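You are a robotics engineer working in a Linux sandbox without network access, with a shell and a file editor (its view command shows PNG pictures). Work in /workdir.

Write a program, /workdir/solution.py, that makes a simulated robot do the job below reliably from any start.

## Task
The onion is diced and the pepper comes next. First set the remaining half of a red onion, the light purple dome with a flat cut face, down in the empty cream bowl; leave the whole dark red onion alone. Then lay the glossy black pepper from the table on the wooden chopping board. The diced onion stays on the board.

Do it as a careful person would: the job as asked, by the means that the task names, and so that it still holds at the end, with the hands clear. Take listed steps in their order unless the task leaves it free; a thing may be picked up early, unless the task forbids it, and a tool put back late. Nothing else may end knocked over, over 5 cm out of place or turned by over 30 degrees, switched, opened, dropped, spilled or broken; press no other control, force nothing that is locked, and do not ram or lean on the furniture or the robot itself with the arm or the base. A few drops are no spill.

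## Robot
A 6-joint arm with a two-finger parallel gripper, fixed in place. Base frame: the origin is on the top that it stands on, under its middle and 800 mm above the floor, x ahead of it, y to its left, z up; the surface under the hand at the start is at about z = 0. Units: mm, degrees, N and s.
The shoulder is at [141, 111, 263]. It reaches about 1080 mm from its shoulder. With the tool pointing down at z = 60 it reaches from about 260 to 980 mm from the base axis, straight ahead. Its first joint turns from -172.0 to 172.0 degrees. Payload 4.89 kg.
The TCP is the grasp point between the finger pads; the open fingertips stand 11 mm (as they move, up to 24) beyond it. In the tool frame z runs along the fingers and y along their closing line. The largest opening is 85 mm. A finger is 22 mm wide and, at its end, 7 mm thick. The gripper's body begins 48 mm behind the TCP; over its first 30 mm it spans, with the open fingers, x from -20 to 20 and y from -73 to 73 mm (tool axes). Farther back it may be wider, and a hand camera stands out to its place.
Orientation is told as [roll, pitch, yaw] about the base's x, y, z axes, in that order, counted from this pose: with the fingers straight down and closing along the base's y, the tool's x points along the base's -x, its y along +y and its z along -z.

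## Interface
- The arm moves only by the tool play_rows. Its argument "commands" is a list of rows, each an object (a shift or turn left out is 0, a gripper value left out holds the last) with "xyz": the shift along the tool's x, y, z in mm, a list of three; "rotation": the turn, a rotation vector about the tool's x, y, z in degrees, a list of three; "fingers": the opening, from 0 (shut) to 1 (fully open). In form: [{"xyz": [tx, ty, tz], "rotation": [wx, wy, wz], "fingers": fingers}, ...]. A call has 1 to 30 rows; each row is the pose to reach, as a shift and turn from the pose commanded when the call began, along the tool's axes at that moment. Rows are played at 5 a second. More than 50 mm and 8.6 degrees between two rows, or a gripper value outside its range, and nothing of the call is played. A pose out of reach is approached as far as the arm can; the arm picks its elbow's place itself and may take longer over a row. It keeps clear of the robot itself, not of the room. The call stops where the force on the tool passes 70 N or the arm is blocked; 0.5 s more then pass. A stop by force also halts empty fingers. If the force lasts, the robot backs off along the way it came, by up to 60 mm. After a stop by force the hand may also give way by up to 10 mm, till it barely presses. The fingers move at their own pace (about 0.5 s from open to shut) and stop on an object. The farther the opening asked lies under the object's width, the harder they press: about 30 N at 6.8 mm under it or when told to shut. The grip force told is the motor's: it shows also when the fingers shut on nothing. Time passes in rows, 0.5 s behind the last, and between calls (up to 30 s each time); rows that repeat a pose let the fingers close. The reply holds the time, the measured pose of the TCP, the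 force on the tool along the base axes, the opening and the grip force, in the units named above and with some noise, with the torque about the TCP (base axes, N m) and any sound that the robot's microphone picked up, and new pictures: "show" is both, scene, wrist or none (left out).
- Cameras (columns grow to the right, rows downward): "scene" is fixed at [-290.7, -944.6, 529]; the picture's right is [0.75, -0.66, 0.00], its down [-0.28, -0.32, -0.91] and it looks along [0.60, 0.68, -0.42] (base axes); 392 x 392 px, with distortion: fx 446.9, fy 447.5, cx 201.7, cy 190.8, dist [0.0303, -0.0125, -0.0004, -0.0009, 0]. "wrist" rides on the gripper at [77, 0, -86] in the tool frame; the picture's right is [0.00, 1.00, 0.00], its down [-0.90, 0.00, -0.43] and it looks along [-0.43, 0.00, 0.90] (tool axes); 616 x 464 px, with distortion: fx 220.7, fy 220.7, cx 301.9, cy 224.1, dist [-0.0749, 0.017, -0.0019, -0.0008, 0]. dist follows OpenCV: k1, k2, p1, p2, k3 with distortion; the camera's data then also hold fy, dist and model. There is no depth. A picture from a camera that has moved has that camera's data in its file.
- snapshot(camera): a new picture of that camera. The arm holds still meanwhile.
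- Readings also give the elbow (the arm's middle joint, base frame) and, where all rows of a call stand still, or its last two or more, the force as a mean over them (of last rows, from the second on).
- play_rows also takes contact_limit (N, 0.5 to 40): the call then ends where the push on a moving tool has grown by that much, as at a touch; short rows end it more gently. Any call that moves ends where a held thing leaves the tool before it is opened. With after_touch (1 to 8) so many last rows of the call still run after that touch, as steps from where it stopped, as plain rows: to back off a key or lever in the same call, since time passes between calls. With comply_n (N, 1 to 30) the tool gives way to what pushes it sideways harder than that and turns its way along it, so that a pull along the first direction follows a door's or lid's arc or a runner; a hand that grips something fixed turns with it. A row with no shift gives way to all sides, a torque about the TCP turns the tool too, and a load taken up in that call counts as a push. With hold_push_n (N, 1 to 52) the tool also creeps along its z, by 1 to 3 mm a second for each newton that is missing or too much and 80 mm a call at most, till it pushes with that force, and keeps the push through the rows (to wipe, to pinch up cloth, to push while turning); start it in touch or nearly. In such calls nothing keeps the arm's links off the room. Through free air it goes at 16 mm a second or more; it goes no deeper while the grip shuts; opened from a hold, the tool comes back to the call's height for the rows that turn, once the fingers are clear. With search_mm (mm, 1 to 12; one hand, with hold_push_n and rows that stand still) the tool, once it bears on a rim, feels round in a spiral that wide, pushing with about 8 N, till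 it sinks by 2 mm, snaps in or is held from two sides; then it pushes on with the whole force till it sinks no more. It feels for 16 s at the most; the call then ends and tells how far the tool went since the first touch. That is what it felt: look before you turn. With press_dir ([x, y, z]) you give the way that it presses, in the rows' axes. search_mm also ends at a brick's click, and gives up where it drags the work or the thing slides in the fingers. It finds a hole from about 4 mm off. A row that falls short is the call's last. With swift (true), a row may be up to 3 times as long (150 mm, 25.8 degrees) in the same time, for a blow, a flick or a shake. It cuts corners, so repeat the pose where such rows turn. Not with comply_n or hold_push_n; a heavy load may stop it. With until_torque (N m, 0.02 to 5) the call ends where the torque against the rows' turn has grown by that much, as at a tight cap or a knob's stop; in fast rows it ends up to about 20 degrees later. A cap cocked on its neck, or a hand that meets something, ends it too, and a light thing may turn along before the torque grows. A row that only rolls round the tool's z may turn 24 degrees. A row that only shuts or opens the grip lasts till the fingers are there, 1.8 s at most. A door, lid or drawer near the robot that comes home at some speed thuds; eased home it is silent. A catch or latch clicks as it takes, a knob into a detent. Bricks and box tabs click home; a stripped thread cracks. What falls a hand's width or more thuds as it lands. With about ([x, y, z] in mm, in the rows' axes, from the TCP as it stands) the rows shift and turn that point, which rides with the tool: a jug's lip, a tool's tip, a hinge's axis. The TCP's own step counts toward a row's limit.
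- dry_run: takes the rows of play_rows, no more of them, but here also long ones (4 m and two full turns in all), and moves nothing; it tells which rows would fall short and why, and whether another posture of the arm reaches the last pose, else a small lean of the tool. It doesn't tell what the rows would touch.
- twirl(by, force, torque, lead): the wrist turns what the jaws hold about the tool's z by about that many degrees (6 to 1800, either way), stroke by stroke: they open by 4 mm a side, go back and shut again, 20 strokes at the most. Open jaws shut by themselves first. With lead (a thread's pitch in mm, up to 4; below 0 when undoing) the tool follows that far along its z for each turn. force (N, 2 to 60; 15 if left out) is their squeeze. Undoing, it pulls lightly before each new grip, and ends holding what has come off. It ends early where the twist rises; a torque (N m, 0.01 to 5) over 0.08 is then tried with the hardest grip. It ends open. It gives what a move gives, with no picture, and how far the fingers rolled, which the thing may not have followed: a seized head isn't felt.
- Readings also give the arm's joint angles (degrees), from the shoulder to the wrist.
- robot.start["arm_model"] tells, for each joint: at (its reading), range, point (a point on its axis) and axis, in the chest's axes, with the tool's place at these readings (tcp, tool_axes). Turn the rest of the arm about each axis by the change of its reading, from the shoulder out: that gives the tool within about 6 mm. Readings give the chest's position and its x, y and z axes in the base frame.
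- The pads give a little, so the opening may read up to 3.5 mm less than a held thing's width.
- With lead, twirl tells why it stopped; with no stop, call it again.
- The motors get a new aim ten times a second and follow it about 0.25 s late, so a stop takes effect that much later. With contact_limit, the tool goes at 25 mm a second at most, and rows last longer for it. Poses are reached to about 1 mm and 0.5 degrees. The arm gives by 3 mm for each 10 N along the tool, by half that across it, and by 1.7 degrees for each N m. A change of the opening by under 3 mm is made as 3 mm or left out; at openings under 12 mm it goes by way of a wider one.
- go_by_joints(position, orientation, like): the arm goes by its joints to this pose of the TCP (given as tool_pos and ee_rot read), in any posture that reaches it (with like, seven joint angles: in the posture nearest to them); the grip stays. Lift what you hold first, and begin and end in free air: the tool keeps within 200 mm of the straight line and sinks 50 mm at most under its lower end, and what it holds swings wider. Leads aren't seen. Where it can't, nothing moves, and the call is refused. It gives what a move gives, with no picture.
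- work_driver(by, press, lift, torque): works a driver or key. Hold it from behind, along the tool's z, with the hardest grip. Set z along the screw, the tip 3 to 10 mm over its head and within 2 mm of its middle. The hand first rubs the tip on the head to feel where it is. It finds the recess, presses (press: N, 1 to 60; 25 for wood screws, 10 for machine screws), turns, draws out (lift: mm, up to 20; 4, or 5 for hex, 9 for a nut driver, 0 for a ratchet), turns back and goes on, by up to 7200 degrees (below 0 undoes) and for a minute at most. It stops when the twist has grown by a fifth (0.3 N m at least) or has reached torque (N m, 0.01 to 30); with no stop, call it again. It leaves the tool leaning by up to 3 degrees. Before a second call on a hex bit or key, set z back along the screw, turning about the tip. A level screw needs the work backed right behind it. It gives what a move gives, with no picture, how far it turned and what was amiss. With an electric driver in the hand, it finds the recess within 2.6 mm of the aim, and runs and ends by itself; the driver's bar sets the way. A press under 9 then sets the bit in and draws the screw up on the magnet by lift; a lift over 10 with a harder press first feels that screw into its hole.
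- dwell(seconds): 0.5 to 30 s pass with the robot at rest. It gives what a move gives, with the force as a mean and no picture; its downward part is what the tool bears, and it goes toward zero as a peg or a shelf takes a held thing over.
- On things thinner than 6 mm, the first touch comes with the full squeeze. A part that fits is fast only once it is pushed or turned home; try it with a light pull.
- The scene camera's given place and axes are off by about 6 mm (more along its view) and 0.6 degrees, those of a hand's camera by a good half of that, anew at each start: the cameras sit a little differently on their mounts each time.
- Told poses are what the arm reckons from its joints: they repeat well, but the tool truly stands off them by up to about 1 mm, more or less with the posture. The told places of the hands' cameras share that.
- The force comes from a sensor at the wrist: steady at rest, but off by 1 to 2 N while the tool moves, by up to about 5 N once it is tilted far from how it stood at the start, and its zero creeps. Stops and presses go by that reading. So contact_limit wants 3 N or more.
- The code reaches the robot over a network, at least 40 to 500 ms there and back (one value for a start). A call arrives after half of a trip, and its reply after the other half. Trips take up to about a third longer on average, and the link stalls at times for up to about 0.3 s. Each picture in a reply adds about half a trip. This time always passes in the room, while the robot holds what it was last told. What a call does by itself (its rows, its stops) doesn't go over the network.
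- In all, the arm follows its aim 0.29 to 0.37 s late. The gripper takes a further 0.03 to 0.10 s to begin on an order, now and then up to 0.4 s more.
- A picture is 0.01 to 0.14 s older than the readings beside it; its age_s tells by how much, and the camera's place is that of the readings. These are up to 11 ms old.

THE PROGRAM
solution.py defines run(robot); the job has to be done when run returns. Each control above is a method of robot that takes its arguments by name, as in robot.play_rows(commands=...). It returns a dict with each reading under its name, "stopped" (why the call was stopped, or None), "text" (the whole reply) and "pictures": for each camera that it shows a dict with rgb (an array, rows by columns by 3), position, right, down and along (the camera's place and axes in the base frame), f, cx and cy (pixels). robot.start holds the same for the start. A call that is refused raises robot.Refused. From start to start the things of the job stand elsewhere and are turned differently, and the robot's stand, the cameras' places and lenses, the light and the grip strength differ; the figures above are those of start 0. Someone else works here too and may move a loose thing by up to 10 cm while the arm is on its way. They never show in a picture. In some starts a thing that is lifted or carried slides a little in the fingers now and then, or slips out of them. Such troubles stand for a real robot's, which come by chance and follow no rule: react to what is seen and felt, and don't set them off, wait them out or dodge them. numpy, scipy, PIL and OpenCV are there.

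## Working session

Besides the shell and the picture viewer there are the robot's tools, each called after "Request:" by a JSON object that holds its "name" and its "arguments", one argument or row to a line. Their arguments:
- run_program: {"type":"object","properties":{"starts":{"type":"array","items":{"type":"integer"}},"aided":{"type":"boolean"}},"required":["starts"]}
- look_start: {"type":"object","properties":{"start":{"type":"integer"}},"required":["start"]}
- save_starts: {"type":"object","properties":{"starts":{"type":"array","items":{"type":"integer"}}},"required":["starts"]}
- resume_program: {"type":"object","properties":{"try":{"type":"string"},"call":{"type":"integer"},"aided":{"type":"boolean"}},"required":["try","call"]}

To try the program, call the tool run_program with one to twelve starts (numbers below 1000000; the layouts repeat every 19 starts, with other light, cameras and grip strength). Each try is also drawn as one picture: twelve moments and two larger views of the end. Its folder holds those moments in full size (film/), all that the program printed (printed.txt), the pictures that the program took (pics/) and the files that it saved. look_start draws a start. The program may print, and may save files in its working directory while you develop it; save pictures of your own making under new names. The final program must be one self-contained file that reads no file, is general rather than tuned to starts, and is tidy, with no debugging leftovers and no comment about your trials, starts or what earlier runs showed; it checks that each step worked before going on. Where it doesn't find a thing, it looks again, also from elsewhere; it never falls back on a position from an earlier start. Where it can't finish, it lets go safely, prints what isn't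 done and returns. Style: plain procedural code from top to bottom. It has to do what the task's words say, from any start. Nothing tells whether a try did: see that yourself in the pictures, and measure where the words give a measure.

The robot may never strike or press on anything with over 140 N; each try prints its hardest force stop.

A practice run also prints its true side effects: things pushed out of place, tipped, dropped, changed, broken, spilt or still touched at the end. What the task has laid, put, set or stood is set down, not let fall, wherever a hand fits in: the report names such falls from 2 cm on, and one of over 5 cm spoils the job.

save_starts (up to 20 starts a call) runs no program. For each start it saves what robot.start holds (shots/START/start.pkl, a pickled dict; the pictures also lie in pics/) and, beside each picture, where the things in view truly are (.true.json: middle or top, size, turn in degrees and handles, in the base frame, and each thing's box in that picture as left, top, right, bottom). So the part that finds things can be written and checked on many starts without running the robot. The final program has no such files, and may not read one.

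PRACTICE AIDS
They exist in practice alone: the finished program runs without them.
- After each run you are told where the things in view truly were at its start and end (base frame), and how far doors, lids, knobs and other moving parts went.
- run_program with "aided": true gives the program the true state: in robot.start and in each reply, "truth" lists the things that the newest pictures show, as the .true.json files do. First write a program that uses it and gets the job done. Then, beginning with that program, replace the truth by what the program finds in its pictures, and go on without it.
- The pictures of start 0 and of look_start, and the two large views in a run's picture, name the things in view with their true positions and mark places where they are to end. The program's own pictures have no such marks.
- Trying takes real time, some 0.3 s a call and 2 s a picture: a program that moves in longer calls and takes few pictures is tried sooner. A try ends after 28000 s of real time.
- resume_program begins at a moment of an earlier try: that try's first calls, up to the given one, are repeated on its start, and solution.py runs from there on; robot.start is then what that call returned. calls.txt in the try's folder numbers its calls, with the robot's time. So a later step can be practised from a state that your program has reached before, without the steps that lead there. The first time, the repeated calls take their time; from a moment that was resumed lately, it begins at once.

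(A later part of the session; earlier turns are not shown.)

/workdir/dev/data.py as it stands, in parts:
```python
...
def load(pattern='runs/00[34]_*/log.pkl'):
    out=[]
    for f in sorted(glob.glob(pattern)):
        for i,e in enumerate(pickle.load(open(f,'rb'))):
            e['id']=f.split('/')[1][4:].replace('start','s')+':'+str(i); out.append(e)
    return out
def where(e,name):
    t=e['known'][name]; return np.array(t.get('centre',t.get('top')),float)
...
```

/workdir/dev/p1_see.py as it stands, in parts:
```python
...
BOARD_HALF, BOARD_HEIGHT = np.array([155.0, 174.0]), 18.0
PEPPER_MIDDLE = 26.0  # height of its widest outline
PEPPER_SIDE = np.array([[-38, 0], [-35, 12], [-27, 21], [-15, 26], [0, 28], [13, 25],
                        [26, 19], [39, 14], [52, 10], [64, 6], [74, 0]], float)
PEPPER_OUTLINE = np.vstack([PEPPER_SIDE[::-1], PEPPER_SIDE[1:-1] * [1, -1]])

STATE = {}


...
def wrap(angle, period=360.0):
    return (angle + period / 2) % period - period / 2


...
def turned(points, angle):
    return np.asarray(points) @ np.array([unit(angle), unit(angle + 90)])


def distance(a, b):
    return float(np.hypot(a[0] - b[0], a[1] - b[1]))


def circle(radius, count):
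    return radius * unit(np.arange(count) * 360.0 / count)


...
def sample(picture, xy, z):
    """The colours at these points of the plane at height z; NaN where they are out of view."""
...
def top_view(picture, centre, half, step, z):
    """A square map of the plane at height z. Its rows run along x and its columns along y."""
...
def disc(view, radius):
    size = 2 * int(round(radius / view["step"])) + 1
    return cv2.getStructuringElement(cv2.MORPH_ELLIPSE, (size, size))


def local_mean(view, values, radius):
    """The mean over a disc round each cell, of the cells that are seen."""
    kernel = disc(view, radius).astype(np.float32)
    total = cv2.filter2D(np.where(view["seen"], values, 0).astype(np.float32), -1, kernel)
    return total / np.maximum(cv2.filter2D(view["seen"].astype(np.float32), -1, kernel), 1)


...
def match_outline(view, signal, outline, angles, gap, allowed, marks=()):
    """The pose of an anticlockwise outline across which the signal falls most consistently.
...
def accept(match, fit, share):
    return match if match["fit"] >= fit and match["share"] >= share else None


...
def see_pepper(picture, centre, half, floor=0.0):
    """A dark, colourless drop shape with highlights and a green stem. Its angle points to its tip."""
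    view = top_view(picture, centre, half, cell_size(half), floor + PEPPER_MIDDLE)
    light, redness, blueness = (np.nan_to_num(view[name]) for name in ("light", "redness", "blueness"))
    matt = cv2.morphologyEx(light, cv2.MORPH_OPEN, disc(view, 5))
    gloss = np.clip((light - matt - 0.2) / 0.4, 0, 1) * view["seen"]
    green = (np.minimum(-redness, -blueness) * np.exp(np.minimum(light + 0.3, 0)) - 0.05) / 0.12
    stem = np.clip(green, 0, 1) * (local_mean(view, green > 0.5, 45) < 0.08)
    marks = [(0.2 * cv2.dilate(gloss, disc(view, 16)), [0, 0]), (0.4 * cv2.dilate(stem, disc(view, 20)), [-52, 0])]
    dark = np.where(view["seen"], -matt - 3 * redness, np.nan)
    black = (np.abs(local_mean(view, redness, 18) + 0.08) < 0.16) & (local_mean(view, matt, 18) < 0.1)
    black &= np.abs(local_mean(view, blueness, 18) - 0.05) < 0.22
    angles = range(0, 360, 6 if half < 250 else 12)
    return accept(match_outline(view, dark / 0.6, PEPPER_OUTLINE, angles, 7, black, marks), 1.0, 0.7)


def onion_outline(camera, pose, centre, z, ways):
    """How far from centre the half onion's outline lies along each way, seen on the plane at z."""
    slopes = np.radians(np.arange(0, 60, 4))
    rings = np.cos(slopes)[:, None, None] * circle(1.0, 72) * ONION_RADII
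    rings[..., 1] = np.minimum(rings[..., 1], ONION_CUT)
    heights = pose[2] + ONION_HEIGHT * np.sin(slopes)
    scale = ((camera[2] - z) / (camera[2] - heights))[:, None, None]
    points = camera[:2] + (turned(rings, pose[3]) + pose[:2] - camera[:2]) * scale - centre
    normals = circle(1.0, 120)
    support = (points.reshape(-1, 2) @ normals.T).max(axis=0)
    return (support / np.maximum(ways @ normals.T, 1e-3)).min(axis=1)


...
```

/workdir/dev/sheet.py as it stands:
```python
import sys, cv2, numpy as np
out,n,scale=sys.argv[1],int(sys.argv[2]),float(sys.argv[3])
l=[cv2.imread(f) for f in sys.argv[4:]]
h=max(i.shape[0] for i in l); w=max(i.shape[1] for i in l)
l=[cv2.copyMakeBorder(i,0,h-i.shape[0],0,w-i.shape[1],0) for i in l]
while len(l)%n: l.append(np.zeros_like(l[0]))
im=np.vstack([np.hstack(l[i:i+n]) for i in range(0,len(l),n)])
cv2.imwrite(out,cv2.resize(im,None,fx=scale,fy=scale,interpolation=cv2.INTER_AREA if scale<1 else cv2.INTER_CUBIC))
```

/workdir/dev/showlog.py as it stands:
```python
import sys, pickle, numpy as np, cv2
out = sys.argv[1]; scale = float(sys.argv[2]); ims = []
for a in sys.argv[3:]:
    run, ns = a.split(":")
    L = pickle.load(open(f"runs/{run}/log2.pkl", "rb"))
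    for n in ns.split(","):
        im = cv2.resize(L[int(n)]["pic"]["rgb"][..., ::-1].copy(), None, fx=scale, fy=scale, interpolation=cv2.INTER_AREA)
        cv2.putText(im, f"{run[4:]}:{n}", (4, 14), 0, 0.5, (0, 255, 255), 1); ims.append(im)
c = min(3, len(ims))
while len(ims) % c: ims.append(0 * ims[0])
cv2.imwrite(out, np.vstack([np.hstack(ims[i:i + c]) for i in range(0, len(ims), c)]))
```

View /workdir/dev/o.png

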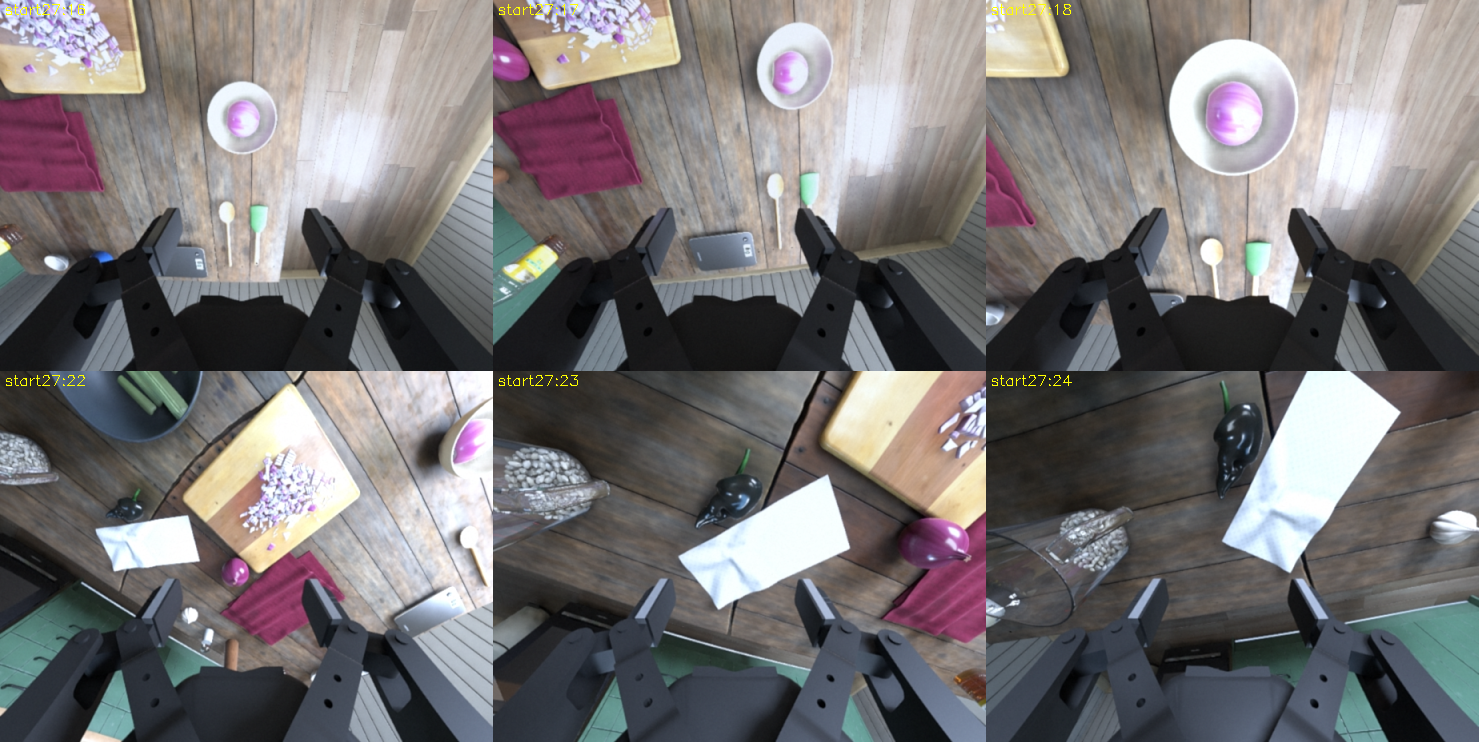

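```bash
cd /workdir; python3 - <<'E'
import pickle, numpy as np
np.set_printoptions(precision=1, suppress=True)
L = pickle.load(open("runs/008_start27/log2.pkl","rb"))
for n in range(18,26):
    l=L[n]; print(n, l["clock"], l["pose"][0], l["pic"]["position"], l["pic"].get("age_s"), np.array(l["pic"]["along"])*10)
print(L[0]["pic"].keys())
E
sed -n 56,72p runs/008_start27/calls.txt
```

```text
18 119.6 [782.5 -17.1 194.6] [705.6 -15.5 280.5] 0.081 [ 4.3 -0.1 -9. ]
19 126.7 [ 467.7 -465.4  375.5] [ 412.5 -411.9  461.9] 0.091 [ 3.1 -3.  -9. ]
20 129.3 [ 531.3 -424.6  373.9] [ 470.9 -376.9  460.1] 0.104 [ 3.4 -2.7 -9. ]
21 129.3 [ 531.3 -424.6  373.9] [ 470.9 -377.   460.2] 0.1 [ 3.4 -2.7 -9. ]
22 132.9 [ 465.6 -464.3  374.4] [ 411.2 -410.1  460.3] 0.079 [ 3. -3. -9.]
23 138.3 [ 291.7 -712.4  193.8] [ 261.9 -641.3  280.1] 0.082 [ 1.6 -4.  -9. ]
24 141.6 [ 240.2 -781.2  193.4] [ 255.5 -706.2  280.1] 0.094 [-0.9 -4.2 -9. ]
25 148.1 [ 271.1 -674.3   98.5] [ 301.6 -604.3  185.6] 0.075 [-1.7 -3.9 -9.1]
dict_keys(['position', 'right', 'down', 'along', 'f', 'cx', 'cy', 'fy', 'dist', 'model', 'age_s', 'rgb', 'holding', 'n'])
56 119.6 s play_rows
57 120.1 s snapshot
58 122.1 s play_rows
59 126.7 s play_rows
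60 127.1 s snapshot
61 129.3 s play_rows
62 129.8 s snapshot
63 130.6 s snapshot
64 132.9 s play_rows
65 133.4 s snapshot
66 136.8 s play_rows
67 138.3 s play_rows
68 138.9 s snapshot
69 141.6 s play_rows
70 142.0 s snapshot
71 144.3 s play_rows
72 148.1 s play_rows
```

```bash
cd /workdir; cat > dev/tv.py <<'E'
import sys, pickle, numpy as np, cv2
sys.path.insert(0, "dev")
from p1_see import *
def tv(pic, c, half, z, outlines=(), step=1.0):
    v = top_view(pic, np.array(c, float), half, step, z)
    im = np.nan_to_num(v["rgb"]).clip(0, 255).astype(np.uint8)[..., ::-1].copy()
    for o in outlines:
        pts = ((o - np.array(c) + half) / step)[:, ::-1].round().astype(np.int32)
        cv2.polylines(im, [pts], True, (0, 255, 255), 1)
    return im
def load(run): return pickle.load(open(f"runs/{run}/log2.pkl", "rb"))
E
python3 - <<'E'
import sys; sys.path.insert(0,"dev")
from tv import *
L=load("008_start27"); ims=[]
for n,(x,y,a) in {22:(273,-667.4,252),23:(256.5,-706.4,258),24:(270.5,-674.4,246),25:(269.5,-676.9,246)}.items():
    ims.append(tv(L[n]["pic"],(270,-680),160,26,[turned(PEPPER_OUTLINE,a)+[x,y]]))
cv2.imwrite("dev/o.png",np.hstack(ims))
E
```

```text
(no output)
```

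View /workdir/dev/o.png

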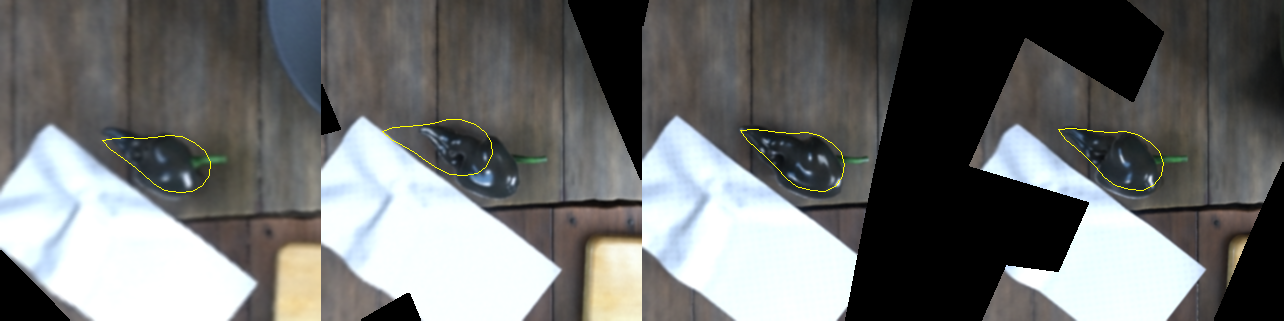

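```bash
cd /workdir; grep -n "see_bowl.*220\|take\|squeeze" runs/007_start20/trace.txt | cut -c1-140 | head -8;  python3 dev/showlog.py dev/o.png 0.7 007_start20:9,10 008_start24:10; python3 dev/sheet.py dev/o2.png 3 1.0 runs/007_start20/film/0[345]*.png
```

```text
17:squeeze [63] -> True | t44 [398.3 -349.1 40.7] w74.9 g18.9 F[0.30 -0.20 0.90]
18:squeeze [57] -> True | t46 [398.9 -348.9 134.2] w74.9 g18.6 F[0.00 -0.50 -1.90]
19:take [onion [63 78]] -> None | t46 [398.9 -348.9 134.2] w74.9 g18.6 F[0.00 -0.50 -1.90]
20:squeeze [58] -> True | t50 [938.9 -186.7 159.0] w73.8 g15.4 F[0.00 -0.20 -1.30]
21:see_bowl [pic9 [939.0 -186.3] 220] -> {xy=[942.7 -184.5] angle=0 fit=1.00 share=0.58} 
22:squeeze [58] -> True | t52 [943.0 -185.0 118.6] w73.8 g15.5 F[-0.20 -0.40 -1.10]
23:see_bowl [pic10 [942.7 -184.5] 220] -> {xy=[942.7 -182.6] angle=0 fit=1.00 share=0.54} 
36:squeeze [44] -> True | t97 [285.4 -496.1 32.5] w56.3 g20.5 F[-5.2 0.40 13.1]
```

View /workdir/dev/o.png

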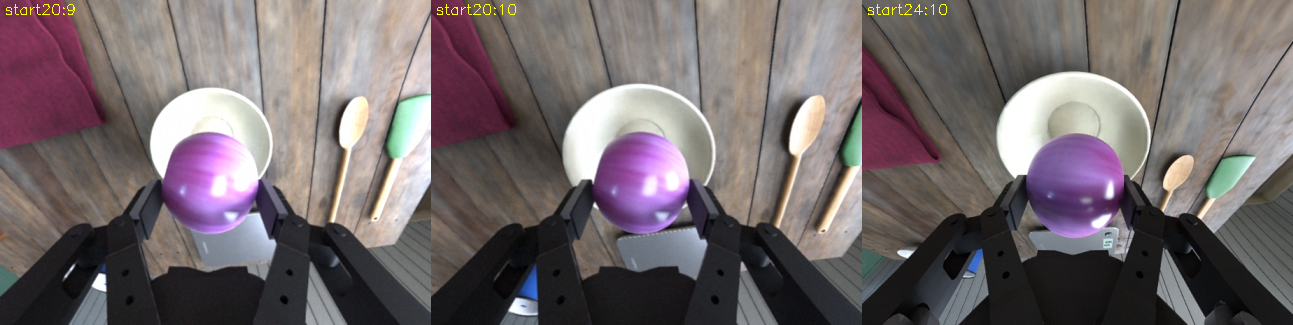

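View /workdir/dev/o2.png

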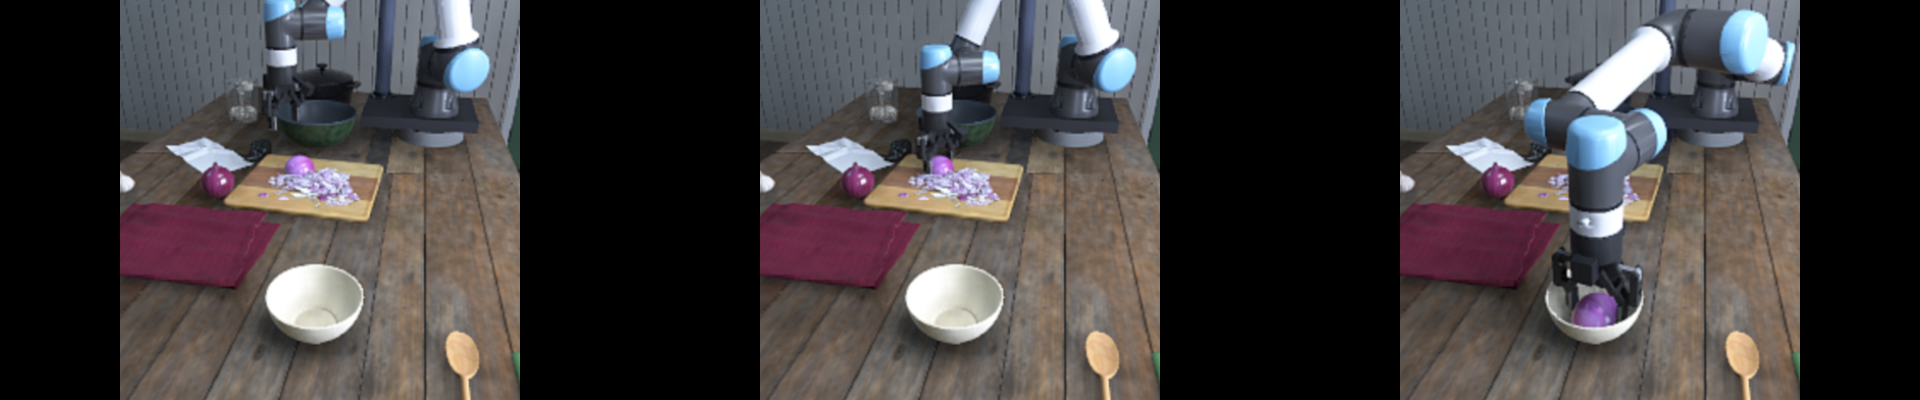

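```bash
cd /workdir; cat dev/data.py dev/ev.py; python3 - <<'E'
import json,glob
for s in range(19):
    T={}
    for f in glob.glob(f"shots/{s}/**/*.true.json",recursive=True):
        d=json.load(open(f)); d=d if isinstance(d,list) else d.get("things",d)
        for t in d: T[t["name"]]=t
    print(s,{k[:6]:(T[k].get("middle") or T[k].get("top") or T[k].get("centre"))[:2]+[T[k].get("turn",T[k].get("yaw"))] for k in ("onion half","cereal bowl","poblano pepper","chopping board") if k in T})
print(t)
E
sed -n 28,40p runs/007_start20/trace.txt | cut -c1-150
```

```text
import glob, pickle, numpy as np, cv2
def load(pattern='runs/00[34]_*/log.pkl'):
    out=[]
    for f in sorted(glob.glob(pattern)):
        for i,e in enumerate(pickle.load(open(f,'rb'))):
            e['id']=f.split('/')[1][4:].replace('start','s')+':'+str(i); out.append(e)
    return out
def where(e,name):
    t=e['known'][name]; return np.array(t.get('centre',t.get('top')),float)
def sheet(l,n,name,scale=1):
    l=[cv2.cvtColor(i,cv2.COLOR_GRAY2RGB) if i.ndim==2 else i for i in l]
    h=max(i.shape[0] for i in l); w=max(i.shape[1] for i in l)
    l=[cv2.copyMakeBorder(i,0,h-i.shape[0],0,w-i.shape[1],0) for i in l]
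    while len(l)%n: l.append(np.zeros_like(l[0]))
    im=np.vstack([np.hstack(l[i:i+n]) for i in range(0,len(l),n)])[:,:,::-1]
    cv2.imwrite(name,cv2.resize(im,None,fx=scale,fy=scale,interpolation=cv2.INTER_AREA) if scale!=1 else im)
def project(pic,P):
    d=np.asarray(P,float)-pic['position']
    z=d@pic['along']; x=d@pic['right']/z; y=d@pic['down']/z
    k1,k2,p1,p2,_=pic['dist']; r2=x*x+y*y; g=1+k1*r2+k2*r2*r2
    return pic['cx']+pic['f']*(x*g+2*p1*x*y+p2*(r2+2*x*x)), pic['cy']+pic['fy']*(y*g+p1*(r2+2*y*y)+2*p2*x*y)
def rect(pic,c,half,res,z):
    a=np.arange(-half,half+1e-6,res); X,Y=np.meshgrid(c[0]+a,c[1]+a,indexing='ij')
    u,v=project(pic,np.dstack([X,Y,np.full_like(X,z)]))
    return cv2.remap(pic['rgb'],u.astype('f4'),v.astype('f4'),cv2.INTER_LINEAR)
import sys,time; sys.path.insert(0,'dev')
from data import *
exec(open('dev/p1_see.py').read())
import warnings; warnings.simplefilter('ignore')
accept=lambda m,a,b:m
NAMES={'onion':'onion half','bowl':'cereal bowl','board':'chopping board','pepper':'poblano pepper'}
def run(kind,D,tags,half,tol):
    T=[];F=[];t0=time.time()
    for e in D:
        if e['tag'] not in tags: continue
        pic=dict(e['pic'],holding={'board_held':'pepper','bowl_held':'onion','onion_held':'onion'}.get(e['tag'])); p=where(e,NAMES[kind])
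        c=pic['position'][:2]+100*pic['along'][:2]/np.linalg.norm(pic['along'][:2]) if half>300 else p[:2]+[15,-10]
        m=globals()['see_'+kind](pic,c,half)
        vis=np.isfinite(sample(pic,(p[:2]+circle(40,12))[None],p[2])).all() and np.abs(p[:2]-c).max()<half-70
        if 'xy' in m and distance(m['xy'],p)<tol: T.append((round(m['fit'],2),round(m['share'],2),e['id'],m['xy']-p[:2],m['angle'],e['known'][NAMES[kind]]['yaw']))
        else:
            if vis: print('  MISS',e['id'],round(distance(p,pic['position'])),round(m['fit'],2),(m['xy']-p[:2]).round() if 'xy' in m else None)
            if 'xy' in m: F.append((round(m['fit'],2),round(m['share'],2),e['id'],m['xy'].round().tolist()))
    T.sort(key=lambda t:t[0]); F.sort(reverse=True)
    print(kind,tags,'true',len(T),'low',[t[:3] for t in T[:5]],'minshare',min(t[1] for t in T),'maxerr %.1f'%max(np.hypot(*t[3]) for t in T),'\n   false',[f for f in F if f[1]>0.45][:5],'%.0fs'%(time.time()-t0))
    return T
if __name__=='__main__':
    D=load()
    run('onion',D,['survey'],450,25); run('onion',D,['onion_mid','onion_top','onion_low'],180,25)
    run('bowl',D,['survey'],450,25); run('bowl',D,['bowl_held','bowl_after'],200,25)
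    run('pepper',D,['survey'],450,35); T=run('pepper',D,['pepper_mid','pepper_top','pepper_low'],200,35)
    print(np.array([np.append(turned(t[3],-t[5]),wrap(t[4]-t[5]-180)) for t in sorted(T,key=lambda t:t[2])]).round().astype(int).tolist())
    run('board',D,['board'],150,25); run('board',D,['board_held'],150,25)
0 {'onion ': [348.0, -399.0, 131.0], 'cereal': [828.0, -223.0, -8.0], 'poblan': [131.0, -572.0, 3.0], 'choppi': [409.0, -356.0, -180.0]}
1 {'onion ': [398.0, -350.0, 131.0], 'cereal': [943.0, -186.0, -60.0], 'poblan': [298.0, -491.0, -179.0], 'choppi': [459.0, -306.0, 180.0]}
2 {'onion ': [498.0, -449.0, 131.0], 'cereal': [843.0, -37.0, 178.0], 'poblan': [300.0, -641.0, 105.0], 'choppi': [559.0, -406.0, -180.0]}
3 {'onion ': [448.0, -399.0, 131.0], 'cereal': [907.0, -227.0, -58.0], 'poblan': [451.0, -769.0, -68.0], 'choppi': [509.0, -356.0, -180.0]}
4 {'onion ': [448.0, -399.0, 131.0], 'cereal': [728.0, -40.0, -164.0], 'poblan': [349.0, -541.0, -179.0], 'choppi': [509.0, -356.0, -180.0]}
5 {'onion ': [548.0, -349.0, 131.0], 'cereal': [1006.0, -125.0, 115.0], 'poblan': [409.0, -547.0, -170.0], 'choppi': [609.0, -306.0, -180.0]}
6 {'onion ': [498.0, -449.0, 131.0], 'cereal': [992.0, -294.0, -154.0], 'poblan': [399.0, -591.0, -179.0], 'choppi': [559.0, -406.0, -180.0]}
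7 {'onion ': [448.0, -450.0, 131.0], 'cereal': [780.0, 0.0, -33.0], 'poblan': [348.0, -591.0, -179.0], 'choppi': [509.0, -406.0, 180.0]}
8 {'onion ': [448.0, -449.0, 131.0], 'cereal': [727.0, -10.0, 29.0], 'poblan': [274.0, -683.0, 80.0], 'choppi': [509.0, -406.0, -180.0]}
9 {'onion ': [498.0, -399.0, 131.0], 'cereal': [909.0, 6.0, 174.0], 'poblan': [321.0, -588.0, 173.0], 'choppi': [559.0, -356.0, -180.0]}
10 {'onion ': [635.0, -1.0, 176.0], 'cereal': [786.0, 451.0, -32.0], 'poblan': [665.0, -172.0, -134.0], 'choppi': [647.0, 73.0, -135.0]}
11 {'onion ': [548.0, -349.0, 131.0], 'cereal': [849.0, 35.0, -152.0], 'poblan': [362.0, -559.0, 2.0], 'choppi': [609.0, -306.0, -180.0]}
12 {'onion ': [448.0, -449.0, 131.0], 'cereal': [793.0, -209.0, 35.0], 'poblan': [349.0, -591.0, -179.0], 'choppi': [509.0, -406.0, -180.0]}
13 {'onion ': [398.0, -449.0, 131.0], 'cereal': [746.0, -73.0, -17.0], 'poblan': [299.0, -591.0, -179.0], 'choppi': [459.0, -406.0, -180.0]}
14 {'onion ': [398.0, -399.0, 131.0], 'cereal': [877.0, -266.0, -173.0], 'poblan': [217.0, -624.0, -133.0], 'choppi': [459.0, -356.0, -180.0]}
15 {'onion ': [448.0, -399.0, 131.0], 'cereal': [884.0, -258.0, -126.0], 'poblan': [243.0, -594.0, -4.0], 'choppi': [509.0, -356.0, -180.0]}
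16 {'onion ': [498.0, -399.0, 131.0], 'cereal': [881.0, 14.0, 158.0], 'poblan': [262.0, -668.0, -56.0], 'choppi': [559.0, -356.0, -180.0]}
17 {'onion ': [398.0, -449.0, 131.0], 'cereal': [813.0, -286.0, 21.0], 'poblan': [187.0, -674.0, -138.0], 'choppi': [459.0, -406.0, -180.0]}
18 {'onion ': [348.0, -449.0, 131.0], 'cereal': [689.0, -49.0, 96.0], 'poblan': [117.0, -686.0, 110.0], 'choppi': [409.0, -406.0, -180.0]}
{'name': 'onion piece', 'centre': [450.0, -303.0, 23.0], 'size': [20.0, 19.0, 9.0], 'yaw': -180.0, 'tilt': 0, 'foot_top_z': [18.0, 27.0]}
match_board [pic13 [398.3 -349.1] 450 [0 2 4 6]] -> {xy=[458.3 -305.1] angle=178 fit=1.00 share=1.00} 
match_board [pic14 [458.3 -305.1] 180 [0 2 4 6]] -> {xy=[460.3 -307.1] angle=178 fit=1.00 share=0.95} 
free_spots [pic15 {xy=[460.3 -307.1] angle=178 fit=1.00 share=0.95}] -> {xy=[370.3 -363.1] angle=110 room=27.5} 
see_pepper [pic16 [398.3 -349.1] 450] -> {xy=[287.3 -499.1] angle=348 fit=1.35 share=1.00} 
see_pepper [pic17 [287.3 -499.1] 180] -> {xy=[288.8 -496.1] angle=348 fit=1.53 share=1.00} 
see_pepper [pic18 [288.8 -496.1] 160 0.00] -> {xy=[286.3 -495.6] angle=348 fit=1.48 share=1.00} 
see_pepper [pic19 [286.3 -495.6] 160 0.00] -> {xy=[292.8 -498.1] angle=348 fit=1.57 share=1.00} 
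feel_down [[286.3 -495.6 28.0] -12.0 0] -> False | t91 [286.0 -495.7 29.4] w83.6 g0.8 F[-0.40 -0.20 2.80]
squeeze [44] -> True | t97 [285.4 -496.1 32.5] w56.3 g20.5 F[-5.2 0.40 13.1]
squeeze [38] -> True | t99 [286.4 -495.2 130.7] w56.3 g19.3 F[0.00 -0.20 -1.10]
take [pepper [44 70]] -> None | t99 [286.4 -495.2 130.7] w56.3 g19.3 F[0.00 -0.20 -1.10]
squeeze [40] -> True | t101 [372.5 -357.3 134.1] w56.3 g19.1 F[-0.50 -0.50 -0.80]
match_board [pic20 [460.3 -307.1] 12 [178]] -> {xy=[454.3 -297.1] angle=178 fit=1.00 share=0.15} 
```

```bash
cd /workdir; grep -B1 -H "squeeze \[44\]" runs/00[78]_*/trace.txt | grep -v "^--" | sed 's/runs.00._//; s/.trace.txt//' | cut -c1-130; cat > dev/logs.py <<'E'
import glob, pickle, json, re, numpy as np
TRUTH = {}
for s in range(19):
    T = {}
    for f in glob.glob(f"shots/{s}/**/*.true.json", recursive=True):
        d = json.load(open(f)); d = d if isinstance(d, list) else d.get("things", d)
        for t in d: T[t["name"]] = t
    TRUTH[s] = {k: (np.array((T[n].get("centre") or T[n].get("top"))[:2]), T[n]["yaw"]) for k, n in dict(onion="onion half", bowl="cereal bowl", pepper="poblano pepper", board="chopping board").items()}
def logs(pattern="runs/*/log2.pkl"):
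    """Yields every logged picture with the stage of the job it was taken in."""
    for f in sorted(glob.glob(pattern)):
        run = f.split("/")[1]; start = int(run.split("start")[1]); L = pickle.load(open(f, "rb"))
        stage = {}; cur = 0; calls = {}
        for line in open(f.replace("log2.pkl", "trace.txt")):
            if line.startswith("take [onion"): cur = 1
            if line.startswith("let_go") and cur in (1, 3): cur += 1
            if line.startswith("take [pepper"): cur = 3
            m = re.search(r"pic(\d+)", line)
            if m: stage[int(m[1])] = cur; calls.setdefault(int(m[1]), []).append(line.strip())
        for n, e in enumerate(L):
            yield dict(e, id=f"{run}:{n}", stage=stage.get(n), calls=calls.get(n, []), truth=TRUTH[start % 19], start=start)
E
```

```text
start19-feel_down [[137.2 -567.4 28.0] -12.0 0] -> False | t99 [136.8 -567.8 27.9] w83.7 g0.1 F[-0.20 0.80 0.30]
start19:squeeze [44] -> True | t107 [136.7 -568.2 29.0] w56.3 g22.6 F[0.20 1.20 3.5]
start20-feel_down [[286.3 -495.6 28.0] -12.0 0] -> False | t91 [286.0 -495.7 29.4] w83.6 g0.8 F[-0.40 -0.20 2.80]
start20:squeeze [44] -> True | t97 [285.4 -496.1 32.5] w56.3 g20.5 F[-5.2 0.40 13.1]
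start21-feel_down [[293.6 -637.4 28.0] -90.0 0] -> False | t97 [294.2 -636.9 28.4] w83.6 g0.0 F[0.30 -0.20 0.10]
start21:squeeze [44] -> True | t105 [294.3 -637.1 29.4] w56.5 g18.6 F[0.20 -0.60 2.70]
start22-feel_down [[456.9 -777.0 28.0] -78.0 0] -> False | t143 [457.3 -777.2 27.4] w84.8 g0.1 F[-0.50 0.30 0.60]
start22:squeeze [44] -> True | t151 [457.4 -777.2 28.6] w57.2 g15.1 F[-0.50 0.20 1.00]
start23-feel_down [[337.8 -546.9 28.0] -12.0 0] -> False | t126 [338.0 -546.8 28.3] w84.9 g0.0 F[0.10 -0.10 0.70]
start23:squeeze [44] -> True | t137 [337.8 -548.7 30.5] w56.1 g14.2 F[0.40 0.40 3.0]
start25-feel_down [[388.4 -595.4 28.0] -12.0 0] -> False | t101 [389.0 -595.4 28.8] w85.2 g0.8 F[-0.30 -0.40 2.40]
start25:squeeze [44] -> True | t110 [389.8 -593.2 36.4] w58.0 g17.7 F[0.40 9.0 21.3]
start26-feel_down [[337.5 -596.2 28.0] -12.0 0] -> False | t119 [338.0 -596.6 28.8] w85.2 g0.6 F[0.10 -0.40 2.30]
start26:squeeze [44] -> True | t128 [337.1 -596.7 33.7] w57.2 g15.6 F[-3.8 1.90 14.4]
start27-feel_down [[270.5 -674.4 28.0] -114.0 0] -> False | t153 [270.6 -674.7 27.6] w85.2 g0.2 F[-0.50 -0.10 0.60]
start27:squeeze [44] -> True | t162 [270.6 -675.1 28.8] w56.0 g20.4 F[-0.40 -0.20 2.80]
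start28-feel_down [[303.4 -591.2 28.0] -18.0 0] -> False | t108 [304.0 -591.4 28.1] w83.5 g0.1 F[-0.20 -0.10 1.20]
start28:squeeze [44] -> True | t115 [303.9 -591.4 28.8] w54.7 g19.2 F[0.30 0.10 3.9]
start29-feel_down [[659.3 -181.6 28.0] 36.0 0] -> False | t131 [659.6 -182.0 28.5] w85.2 g0.2 F[0.00 0.00 1.00]
start29:squeeze [44] -> True | t138 [659.2 -182.2 32.8] w58.0 g18.2 F[-3.3 0.40 12.5]
```

```bash
cd /workdir; python3 - <<'E'
import sys,re; sys.path.insert(0,"dev")
from tv import *; from logs import *
ims=[]
for e in logs():
    c=[l for l in e["calls"] if l.startswith("see_pepper") and " 160 " in l]
    if c and e["start"] in (20,23,25,26,29,21) and e["pic"]["position"][2]>250:
        x,y,a=map(float,re.search(r"xy=\[(\S+) (\S+)\] angle=(\S+)",c[0]).groups())
        b,ba=e["truth"]["board"]
        f=np.array([[-11,42.6],[11,42.6],[11,50],[-11,50]])
        corners=np.array([[1,1],[1,-1],[-1,-1],[-1,1]])*BOARD_HALF
        ims.append(tv(e["pic"],(x,y),100,18,[turned(PEPPER_OUTLINE,a)+[x,y],turned(f,a)+[x,y],turned(-f,a)+[x,y],turned(corners,ba)+b],0.5))
cv2.imwrite("dev/o.png",np.vstack([np.hstack(ims[:3]),np.hstack(ims[3:6])]))
E
```

```text
(no output)
```

View /workdir/dev/o.png

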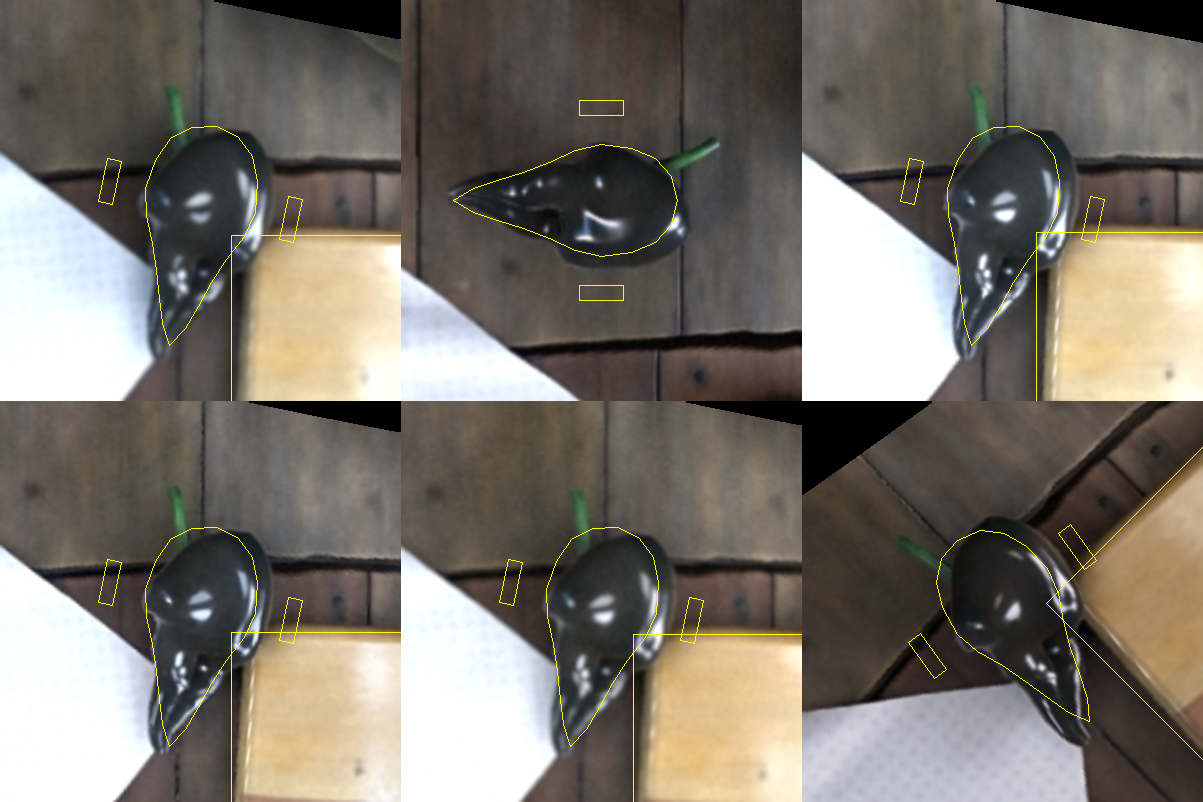

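```bash
cd /workdir; cat > dev/ev2.py <<'E'
import sys, time, warnings; sys.path.insert(0, "dev"); warnings.simplefilter("ignore")
from logs import *
import data
exec(open("dev/p1_see.py").read())
def old():
    for e in data.load():
        if e["tag"] in ("survey", "pepper_mid", "pepper_top", "pepper_low", "board", "onion_mid", "onion_top") and "poblano pepper" in e["known"]:
            yield dict(pic=dict(e["pic"], holding=None), id=e["id"], stage=0, truth={k: (data.where(e, n)[:2], e["known"][n]["yaw"]) for k, n in dict(onion="onion half", bowl="cereal bowl", pepper="poblano pepper", board="chopping board").items() if n in e["known"]})
def peppers(D):
    out = []
    for e in D:
        if e["stage"] not in (0, 2) or e["pic"]["holding"]: continue
        p, a = e["truth"]["pepper"]; pic = e["pic"]
        if distance(p, pic["position"]) > 0.8 * pic["position"][2] or not np.isfinite(sample(pic, (p + circle(55, 12))[None], 26)).all(): continue
        out.append(e)
    return out
def score_pepper(e):
    p, a = e["truth"]["pepper"]; pic = e["pic"]
    m = see_pepper(pic, p + [20, -15], 160 if pic["position"][2] < 350 else 260)
    return (e["id"], round(pic["position"][2]), m and (round(m["fit"], 2), turned(m["xy"] - p, -a).round().astype(int).tolist(), int(wrap(m["angle"] - a - 180))))
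E
python3 - <<'E'
exec(open("dev/ev2.py").read())
from multiprocessing import Pool
import os; print(os.cpu_count())
D=peppers(list(logs())+list(old())); print(len(D))
t=time.time(); R=Pool(4).map(score_pepper,D); print(time.time()-t)
good=[r for r in R if r[2]]
A=np.array([r[2][1]+[r[2][2]] for r in good]); med=np.median(A,0); print(med,A.std(0))
for r in R:
    if not r[2] or np.hypot(*(np.array(r[2][1])-med[:2]))>11 or abs(r[2][2]-med[2])>14: print(r)
E
```

```text
2
145
7.44355583190918
[ 11.   6. -10.] [7.28226879 5.62587026 8.55058391]
('007_start19:15', 461, (1.09, [0, -2], -27))
('007_start19:16', 461, (1.02, [0, -2], -27))
('007_start19:17', 461, (1.03, [0, -2], -27))
('007_start19:18', 460, (1.08, [3, -2], -27))
('007_start20:2', 460, (1.2, [28, 19], -1))
('007_start20:3', 280, (1.36, [26, 16], -1))
('007_start20:5', 227, (1.31, [25, 11], -1))
('007_start20:7', 226, (1.35, [23, 11], -1))
('007_start20:14', 460, (1.26, [21, 15], -1))
('008_start23:2', 461, (1.31, [24, 10], -1))
('008_start23:7', 281, (1.34, [22, 13], -1))
('008_start25:13', 459, (1.36, [12, -7], 11))
('008_start25:14', 460, (1.38, [19, -7], -1))
('008_start25:15', 460, (1.37, [12, -7], 11))
('008_start25:16', 461, (1.37, [10, -7], 11))
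('008_start26:6', 220, (1.38, [23, 11], -1))
('008_start26:8', 218, (1.38, [22, 11], -1))
('008_start26:19', 463, (1.28, [10, -5], 11))
('008_start26:20', 459, (1.3, [10, -5], 11))
('008_start26:21', 459, (1.33, [10, -5], 11))
('008_start26:22', 462, (1.31, [10, -5], 11))
('008_start28:9', 461, (1.29, [4, 16], -5))
('008_start29:2', 460, (1.3, [-22, 4], 14))
('s6:2', 466, (1.32, [15, -5], 11))
('s6:6', 299, (1.31, [26, 10], -1))
('s6:15', 381, (1.27, [24, 12], -1))
('s20:1', 466, (1.23, [17, 0], 11))
('s20:6', 301, (1.35, [28, 14], -1))
('s20:15', 382, (1.29, [28, 15], -1))
('s22:2', 466, (1.29, [-4, 2], -16))
('s23:1', 465, (1.28, [26, 19], 11))
('s23:2', 467, (1.34, [19, -3], 11))
('s23:6', 301, (1.31, [25, 11], -1))
('s23:15', 381, (1.28, [24, 12], -1))
('s24:0', 466, (1.38, [22, 5], -10))
('s24:2', 465, (1.33, [1, 11], -10))
('s26:1', 467, (1.23, [21, 15], 11))
('s26:2', 466, (1.32, [10, -3], 11))
('s27:0', 466, (1.26, [31, 23], -8))
('s28:1', 466, (1.31, [6, 18], -5))
('s28:2', 466, (1.31, [6, 18], -5))
('s29:2', 466, (1.45, [12, 0], 14))
('s29:6', 300, (1.41, [22, 11], -4))
```

```bash
cd /workdir; python3 - <<'E'
exec(open("dev/ev2.py").read())
D=[e for e in peppers(list(logs())) if e["pic"]["position"][2]<300 and distance(e["truth"]["pepper"][0],e["pic"]["position"])<90]
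pick=[e for e in D if e["id"] in ("008_start27:23","008_start27:24")]
seen=set()
for e in D:
    if e["start"] not in seen and e["start"] in (19,21,22,28,29) and e["pic"]["position"][2]>250: seen.add(e["start"]); pick.append(e)
rows=[[],[],[],[]]
for e in pick:
    p,a=e["truth"]["pepper"]
    t=np.arange(-100,100.1,1.0); xy=turned(np.dstack(np.meshgrid(t,t,indexing="ij")),a)+p
    rgb=cv2.GaussianBlur(sample(e["pic"],xy,26),(3,3),0.7); r,g,b=np.log(rgb).transpose(2,0,1)
    ref=np.log(np.median(e["pic"]["rgb"][:224,:,1])+4)
    matt=cv2.morphologyEx(np.nan_to_num(g-ref),cv2.MORPH_OPEN,cv2.getStructuringElement(2,(11,11)))
    f=lambda v,lo,hi: np.repeat((np.clip((np.nan_to_num(v)-lo)/(hi-lo),0,1)*255).astype("u1")[...,None],3,2)
    rows[0].append(np.nan_to_num(rgb*1.6).clip(0,255).astype("u1")); rows[1].append(f(-matt-3*(r-g),-1,2)); rows[2].append(f(r-g,-0.2,0.3)); rows[3].append(f(b-r,-0.4,0.3))
cv2.imwrite("dev/o.png",np.vstack([np.hstack(r) for r in rows])[...,::-1])
E
```

```text
(no output)
```

View /workdir/dev/o.png

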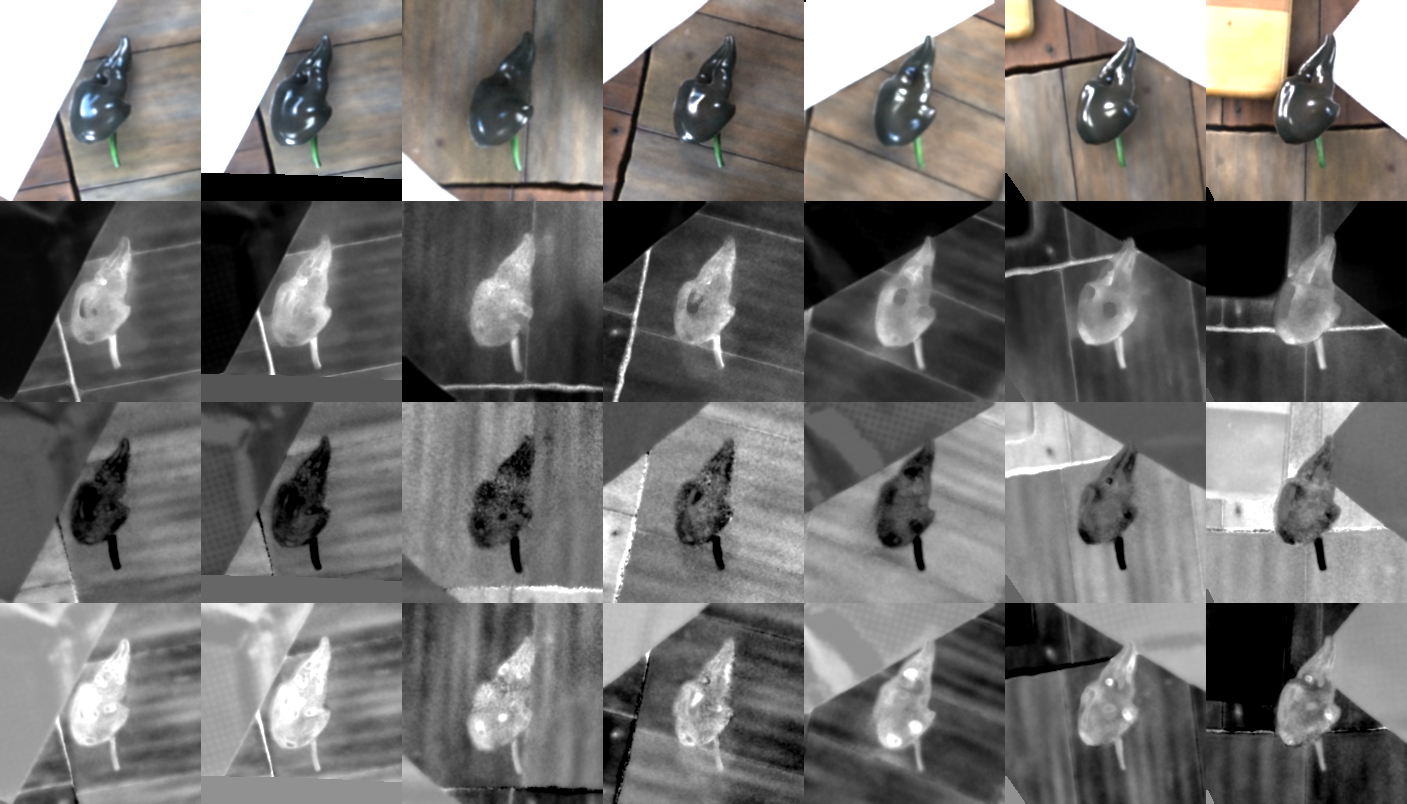

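```bash
cd /workdir; python3 - <<'E'
exec(open("dev/ev2.py").read())
D=[e for e in peppers(list(logs())) if 250<e["pic"]["position"][2]<300 and distance(e["truth"]["pepper"][0],e["pic"]["position"])<45]
print(len(D)); S=[];C=[]
t=np.arange(-100,100.1,0.5); G=np.dstack(np.meshgrid(t,t,indexing="ij"))
for e in D:
    p,a=e["truth"]["pepper"]
    rgb=sample(e["pic"],turned(G,a+180)+p,26); r,g,b=np.log(rgb).transpose(2,0,1)
    s=np.nan_to_num(-cv2.morphologyEx(np.nan_to_num(g,nan=5),cv2.MORPH_OPEN,cv2.getStructuringElement(2,(21,21)))-3*(r-g),nan=-5); s=cv2.GaussianBlur(s,(0,0),1.5)
    inner=np.median(s[150:200,175:205]); S.append(s>inner-0.45); C.append(np.nan_to_num(rgb))
M=np.mean(S,0); im=(np.median(C,0)*1.6).clip(0,255).astype("u1").copy()
m=cv2.morphologyEx((M>0.5).astype("u1"),cv2.MORPH_OPEN,cv2.getStructuringElement(2,(17,17)))
c=max(cv2.findContours(m,0,1)[0],key=len)[:,0,::-1]*0.5-100
from scipy.ndimage import gaussian_filter1d
c=gaussian_filter1d(c,5,axis=0,mode="wrap")
d=np.r_[0,np.cumsum(np.linalg.norm(np.diff(c,axis=0),axis=1))]; k=np.linspace(0,d[-1],25)[:-1]
O=np.c_[np.interp(k,d,c[:,0]),np.interp(k,d,c[:,1])]
area=0.5*np.sum(O[:,0]*np.roll(O[:,1],-1)-O[:,1]*np.roll(O[:,0],-1)); O=O if area>0 else O[::-1]
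print(area,O.round().astype(int).tolist())
px=lambda P:((np.asarray(P)+100)*2)[:,::-1].round().astype("i4")
cv2.polylines(im,[px(O)],True,(255,255,0),1)
f=np.array([[-11,28],[11,28],[11,35],[-11,35]])
for (x,y,a,col) in ((-11,-6,-10,(255,0,0)),(-15,-3,0,(0,255,255))):
    for s in (1,-1): cv2.polylines(im,[px(turned(s*f,a)+[x,y])],True,col,1)
cv2.circle(im,(200,200),2,(255,255,255),-1)
cv2.imwrite("dev/o.png",np.hstack([im[...,::-1],np.repeat((M*255).astype("u1")[...,None],3,2)]))
E
```

```text
20
5089.46776884694 [[-65, -16], [-53, -20], [-40, -20], [-32, -30], [-25, -38], [-17, -31], [-4, -31], [10, -33], [23, -27], [36, -29], [50, -30], [62, -25], [54, -14], [45, -4], [38, 7], [26, 13], [15, 21], [2, 27], [-12, 30], [-25, 32], [-37, 27], [-44, 15], [-48, 2], [-54, -10]]
```

View /workdir/dev/o.png

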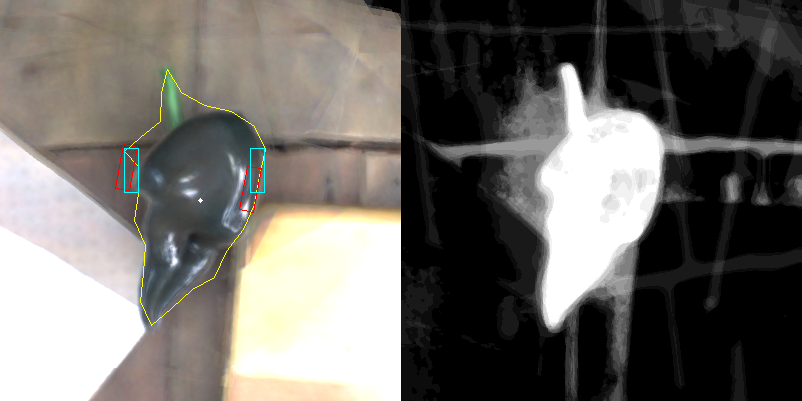

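```bash
cd /workdir; cp dev/p1_see.py dev/p1_v1.py; cp dev/p2_act.py dev/p2_v1.py; python3 - <<'E'
import re
s=open("dev/p1_see.py").read()
old=s[s.index("PEPPER_SIDE = "):s.index("\nSTATE = {}")]
new='''PEPPER_OUTLINE = np.array([  # round the point where it is taken, with its tip along x
    [77, -24], [70, -16], [60, -8], [49, 0], [38, 11], [31, 20], [20, 26], [8, 29], [-5, 31], [-17, 30], [-27, 23],
    [-31, 11], [-28, -1], [-23, -11], [-16, -21], [-7, -28], [5, -30], [16, -27], [28, -28], [41, -28], [53, -30],
    [66, -30]], float)
PEPPER_STEM = np.array([-44.0, -14.0])
JAWS = np.array([[-12.0, -50.0], [12.0, -50.0], [12.0, 50.0], [-12.0, 50.0]])  # the room that the open fingers take
'''
s=s.replace(old,new)
old=s[s.index('    marks = [(0.2 * cv2.dilate(gloss'):s.index("def onion_outline")]
new='''    gloss, stem = 0.2 * cv2.dilate(gloss, disc(view, 16)), 0.4 * cv2.dilate(stem, disc(view, 14))
    dark = np.where(view["seen"], -matt - 3 * redness, np.nan) / 0.6
    black = (np.abs(local_mean(view, redness, 18) + 0.08) < 0.16) & (local_mean(view, matt, 18) < 0.1)
    black &= np.abs(local_mean(view, blueness, 18) - 0.05) < 0.22
    matches = []
    for side in (1, -1):
        outline, marks = PEPPER_OUTLINE[::side] * [1, side], [(gloss, [0, 0]), (stem, PEPPER_STEM * [1, side])]
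        match = match_outline(view, dark, outline, range(0, 360, 5 if half < 250 else 10), 6, black, marks)
        matches.append(dict(match, outline=np.vstack([outline, PEPPER_STEM * [1.25, side]])))
    return accept(max(matches, key=lambda match: match["score"]), 1.0, 0.7)


'''
s=s.replace(old,new)
s=s.replace('"""A dark, colourless drop shape with highlights and a green stem. Its angle points to its tip."""','"""A dark, colourless, tapering shape with highlights and a green stem, lying on either side."""')
open("dev/p1_see.py","w").write(s)
E
python3 - <<'E'
exec(open("dev/ev2.py").read())
from multiprocessing import Pool
D=peppers(list(logs())+list(old())); print(len(D))
t=time.time(); R=Pool(2).map(score_pepper,D); print(time.time()-t)
for near in (True,False):
    Q=[r for r,e in zip(R,D) if (distance(e["truth"]["pepper"][0],e["pic"]["position"])<100 and r[1]<310)==near]
    good=[r for r in Q if r[2]]
    A=np.array([r[2][1]+[r[2][2]] for r in good]); med=np.median(A,0); print(near,len(Q),med,A.std(0),sorted(r[2][0] for r in good)[:6])
    for r in Q:
        if not r[2] or np.hypot(*(np.array(r[2][1])-med[:2]))>(6 if near else 18) or abs(r[2][2]-med[2])>(7 if near else 20): print(r)
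E
```

```text
145
11.486218690872192
True 46 [14.  3.  4.] [3.14759788 2.47568516 3.09773074] [1.47, 1.49, 1.49, 1.49, 1.5, 1.5]
('007_start19:21', 185, (1.58, [26, -1], 7))
('008_start22:26', 184, (1.57, [22, 0], 8))
('008_start28:23', 280, (1.47, [13, -2], -8))
('s19:18', 197, (1.59, [22, 4], 7))
('s22:16', 306, (1.56, [17, -4], -2))
('s22:17', 228, (1.54, [17, -4], -7))
False 99 [17.  4.  4.] [4.53279944 6.11987851 8.12906048] [1.04, 1.06, 1.1, 1.13, 1.16, 1.18]
('007_start20:2', 460, (1.13, [28, 15], 49))
('008_start24:2', 460, (1.33, [21, -4], 40))
```

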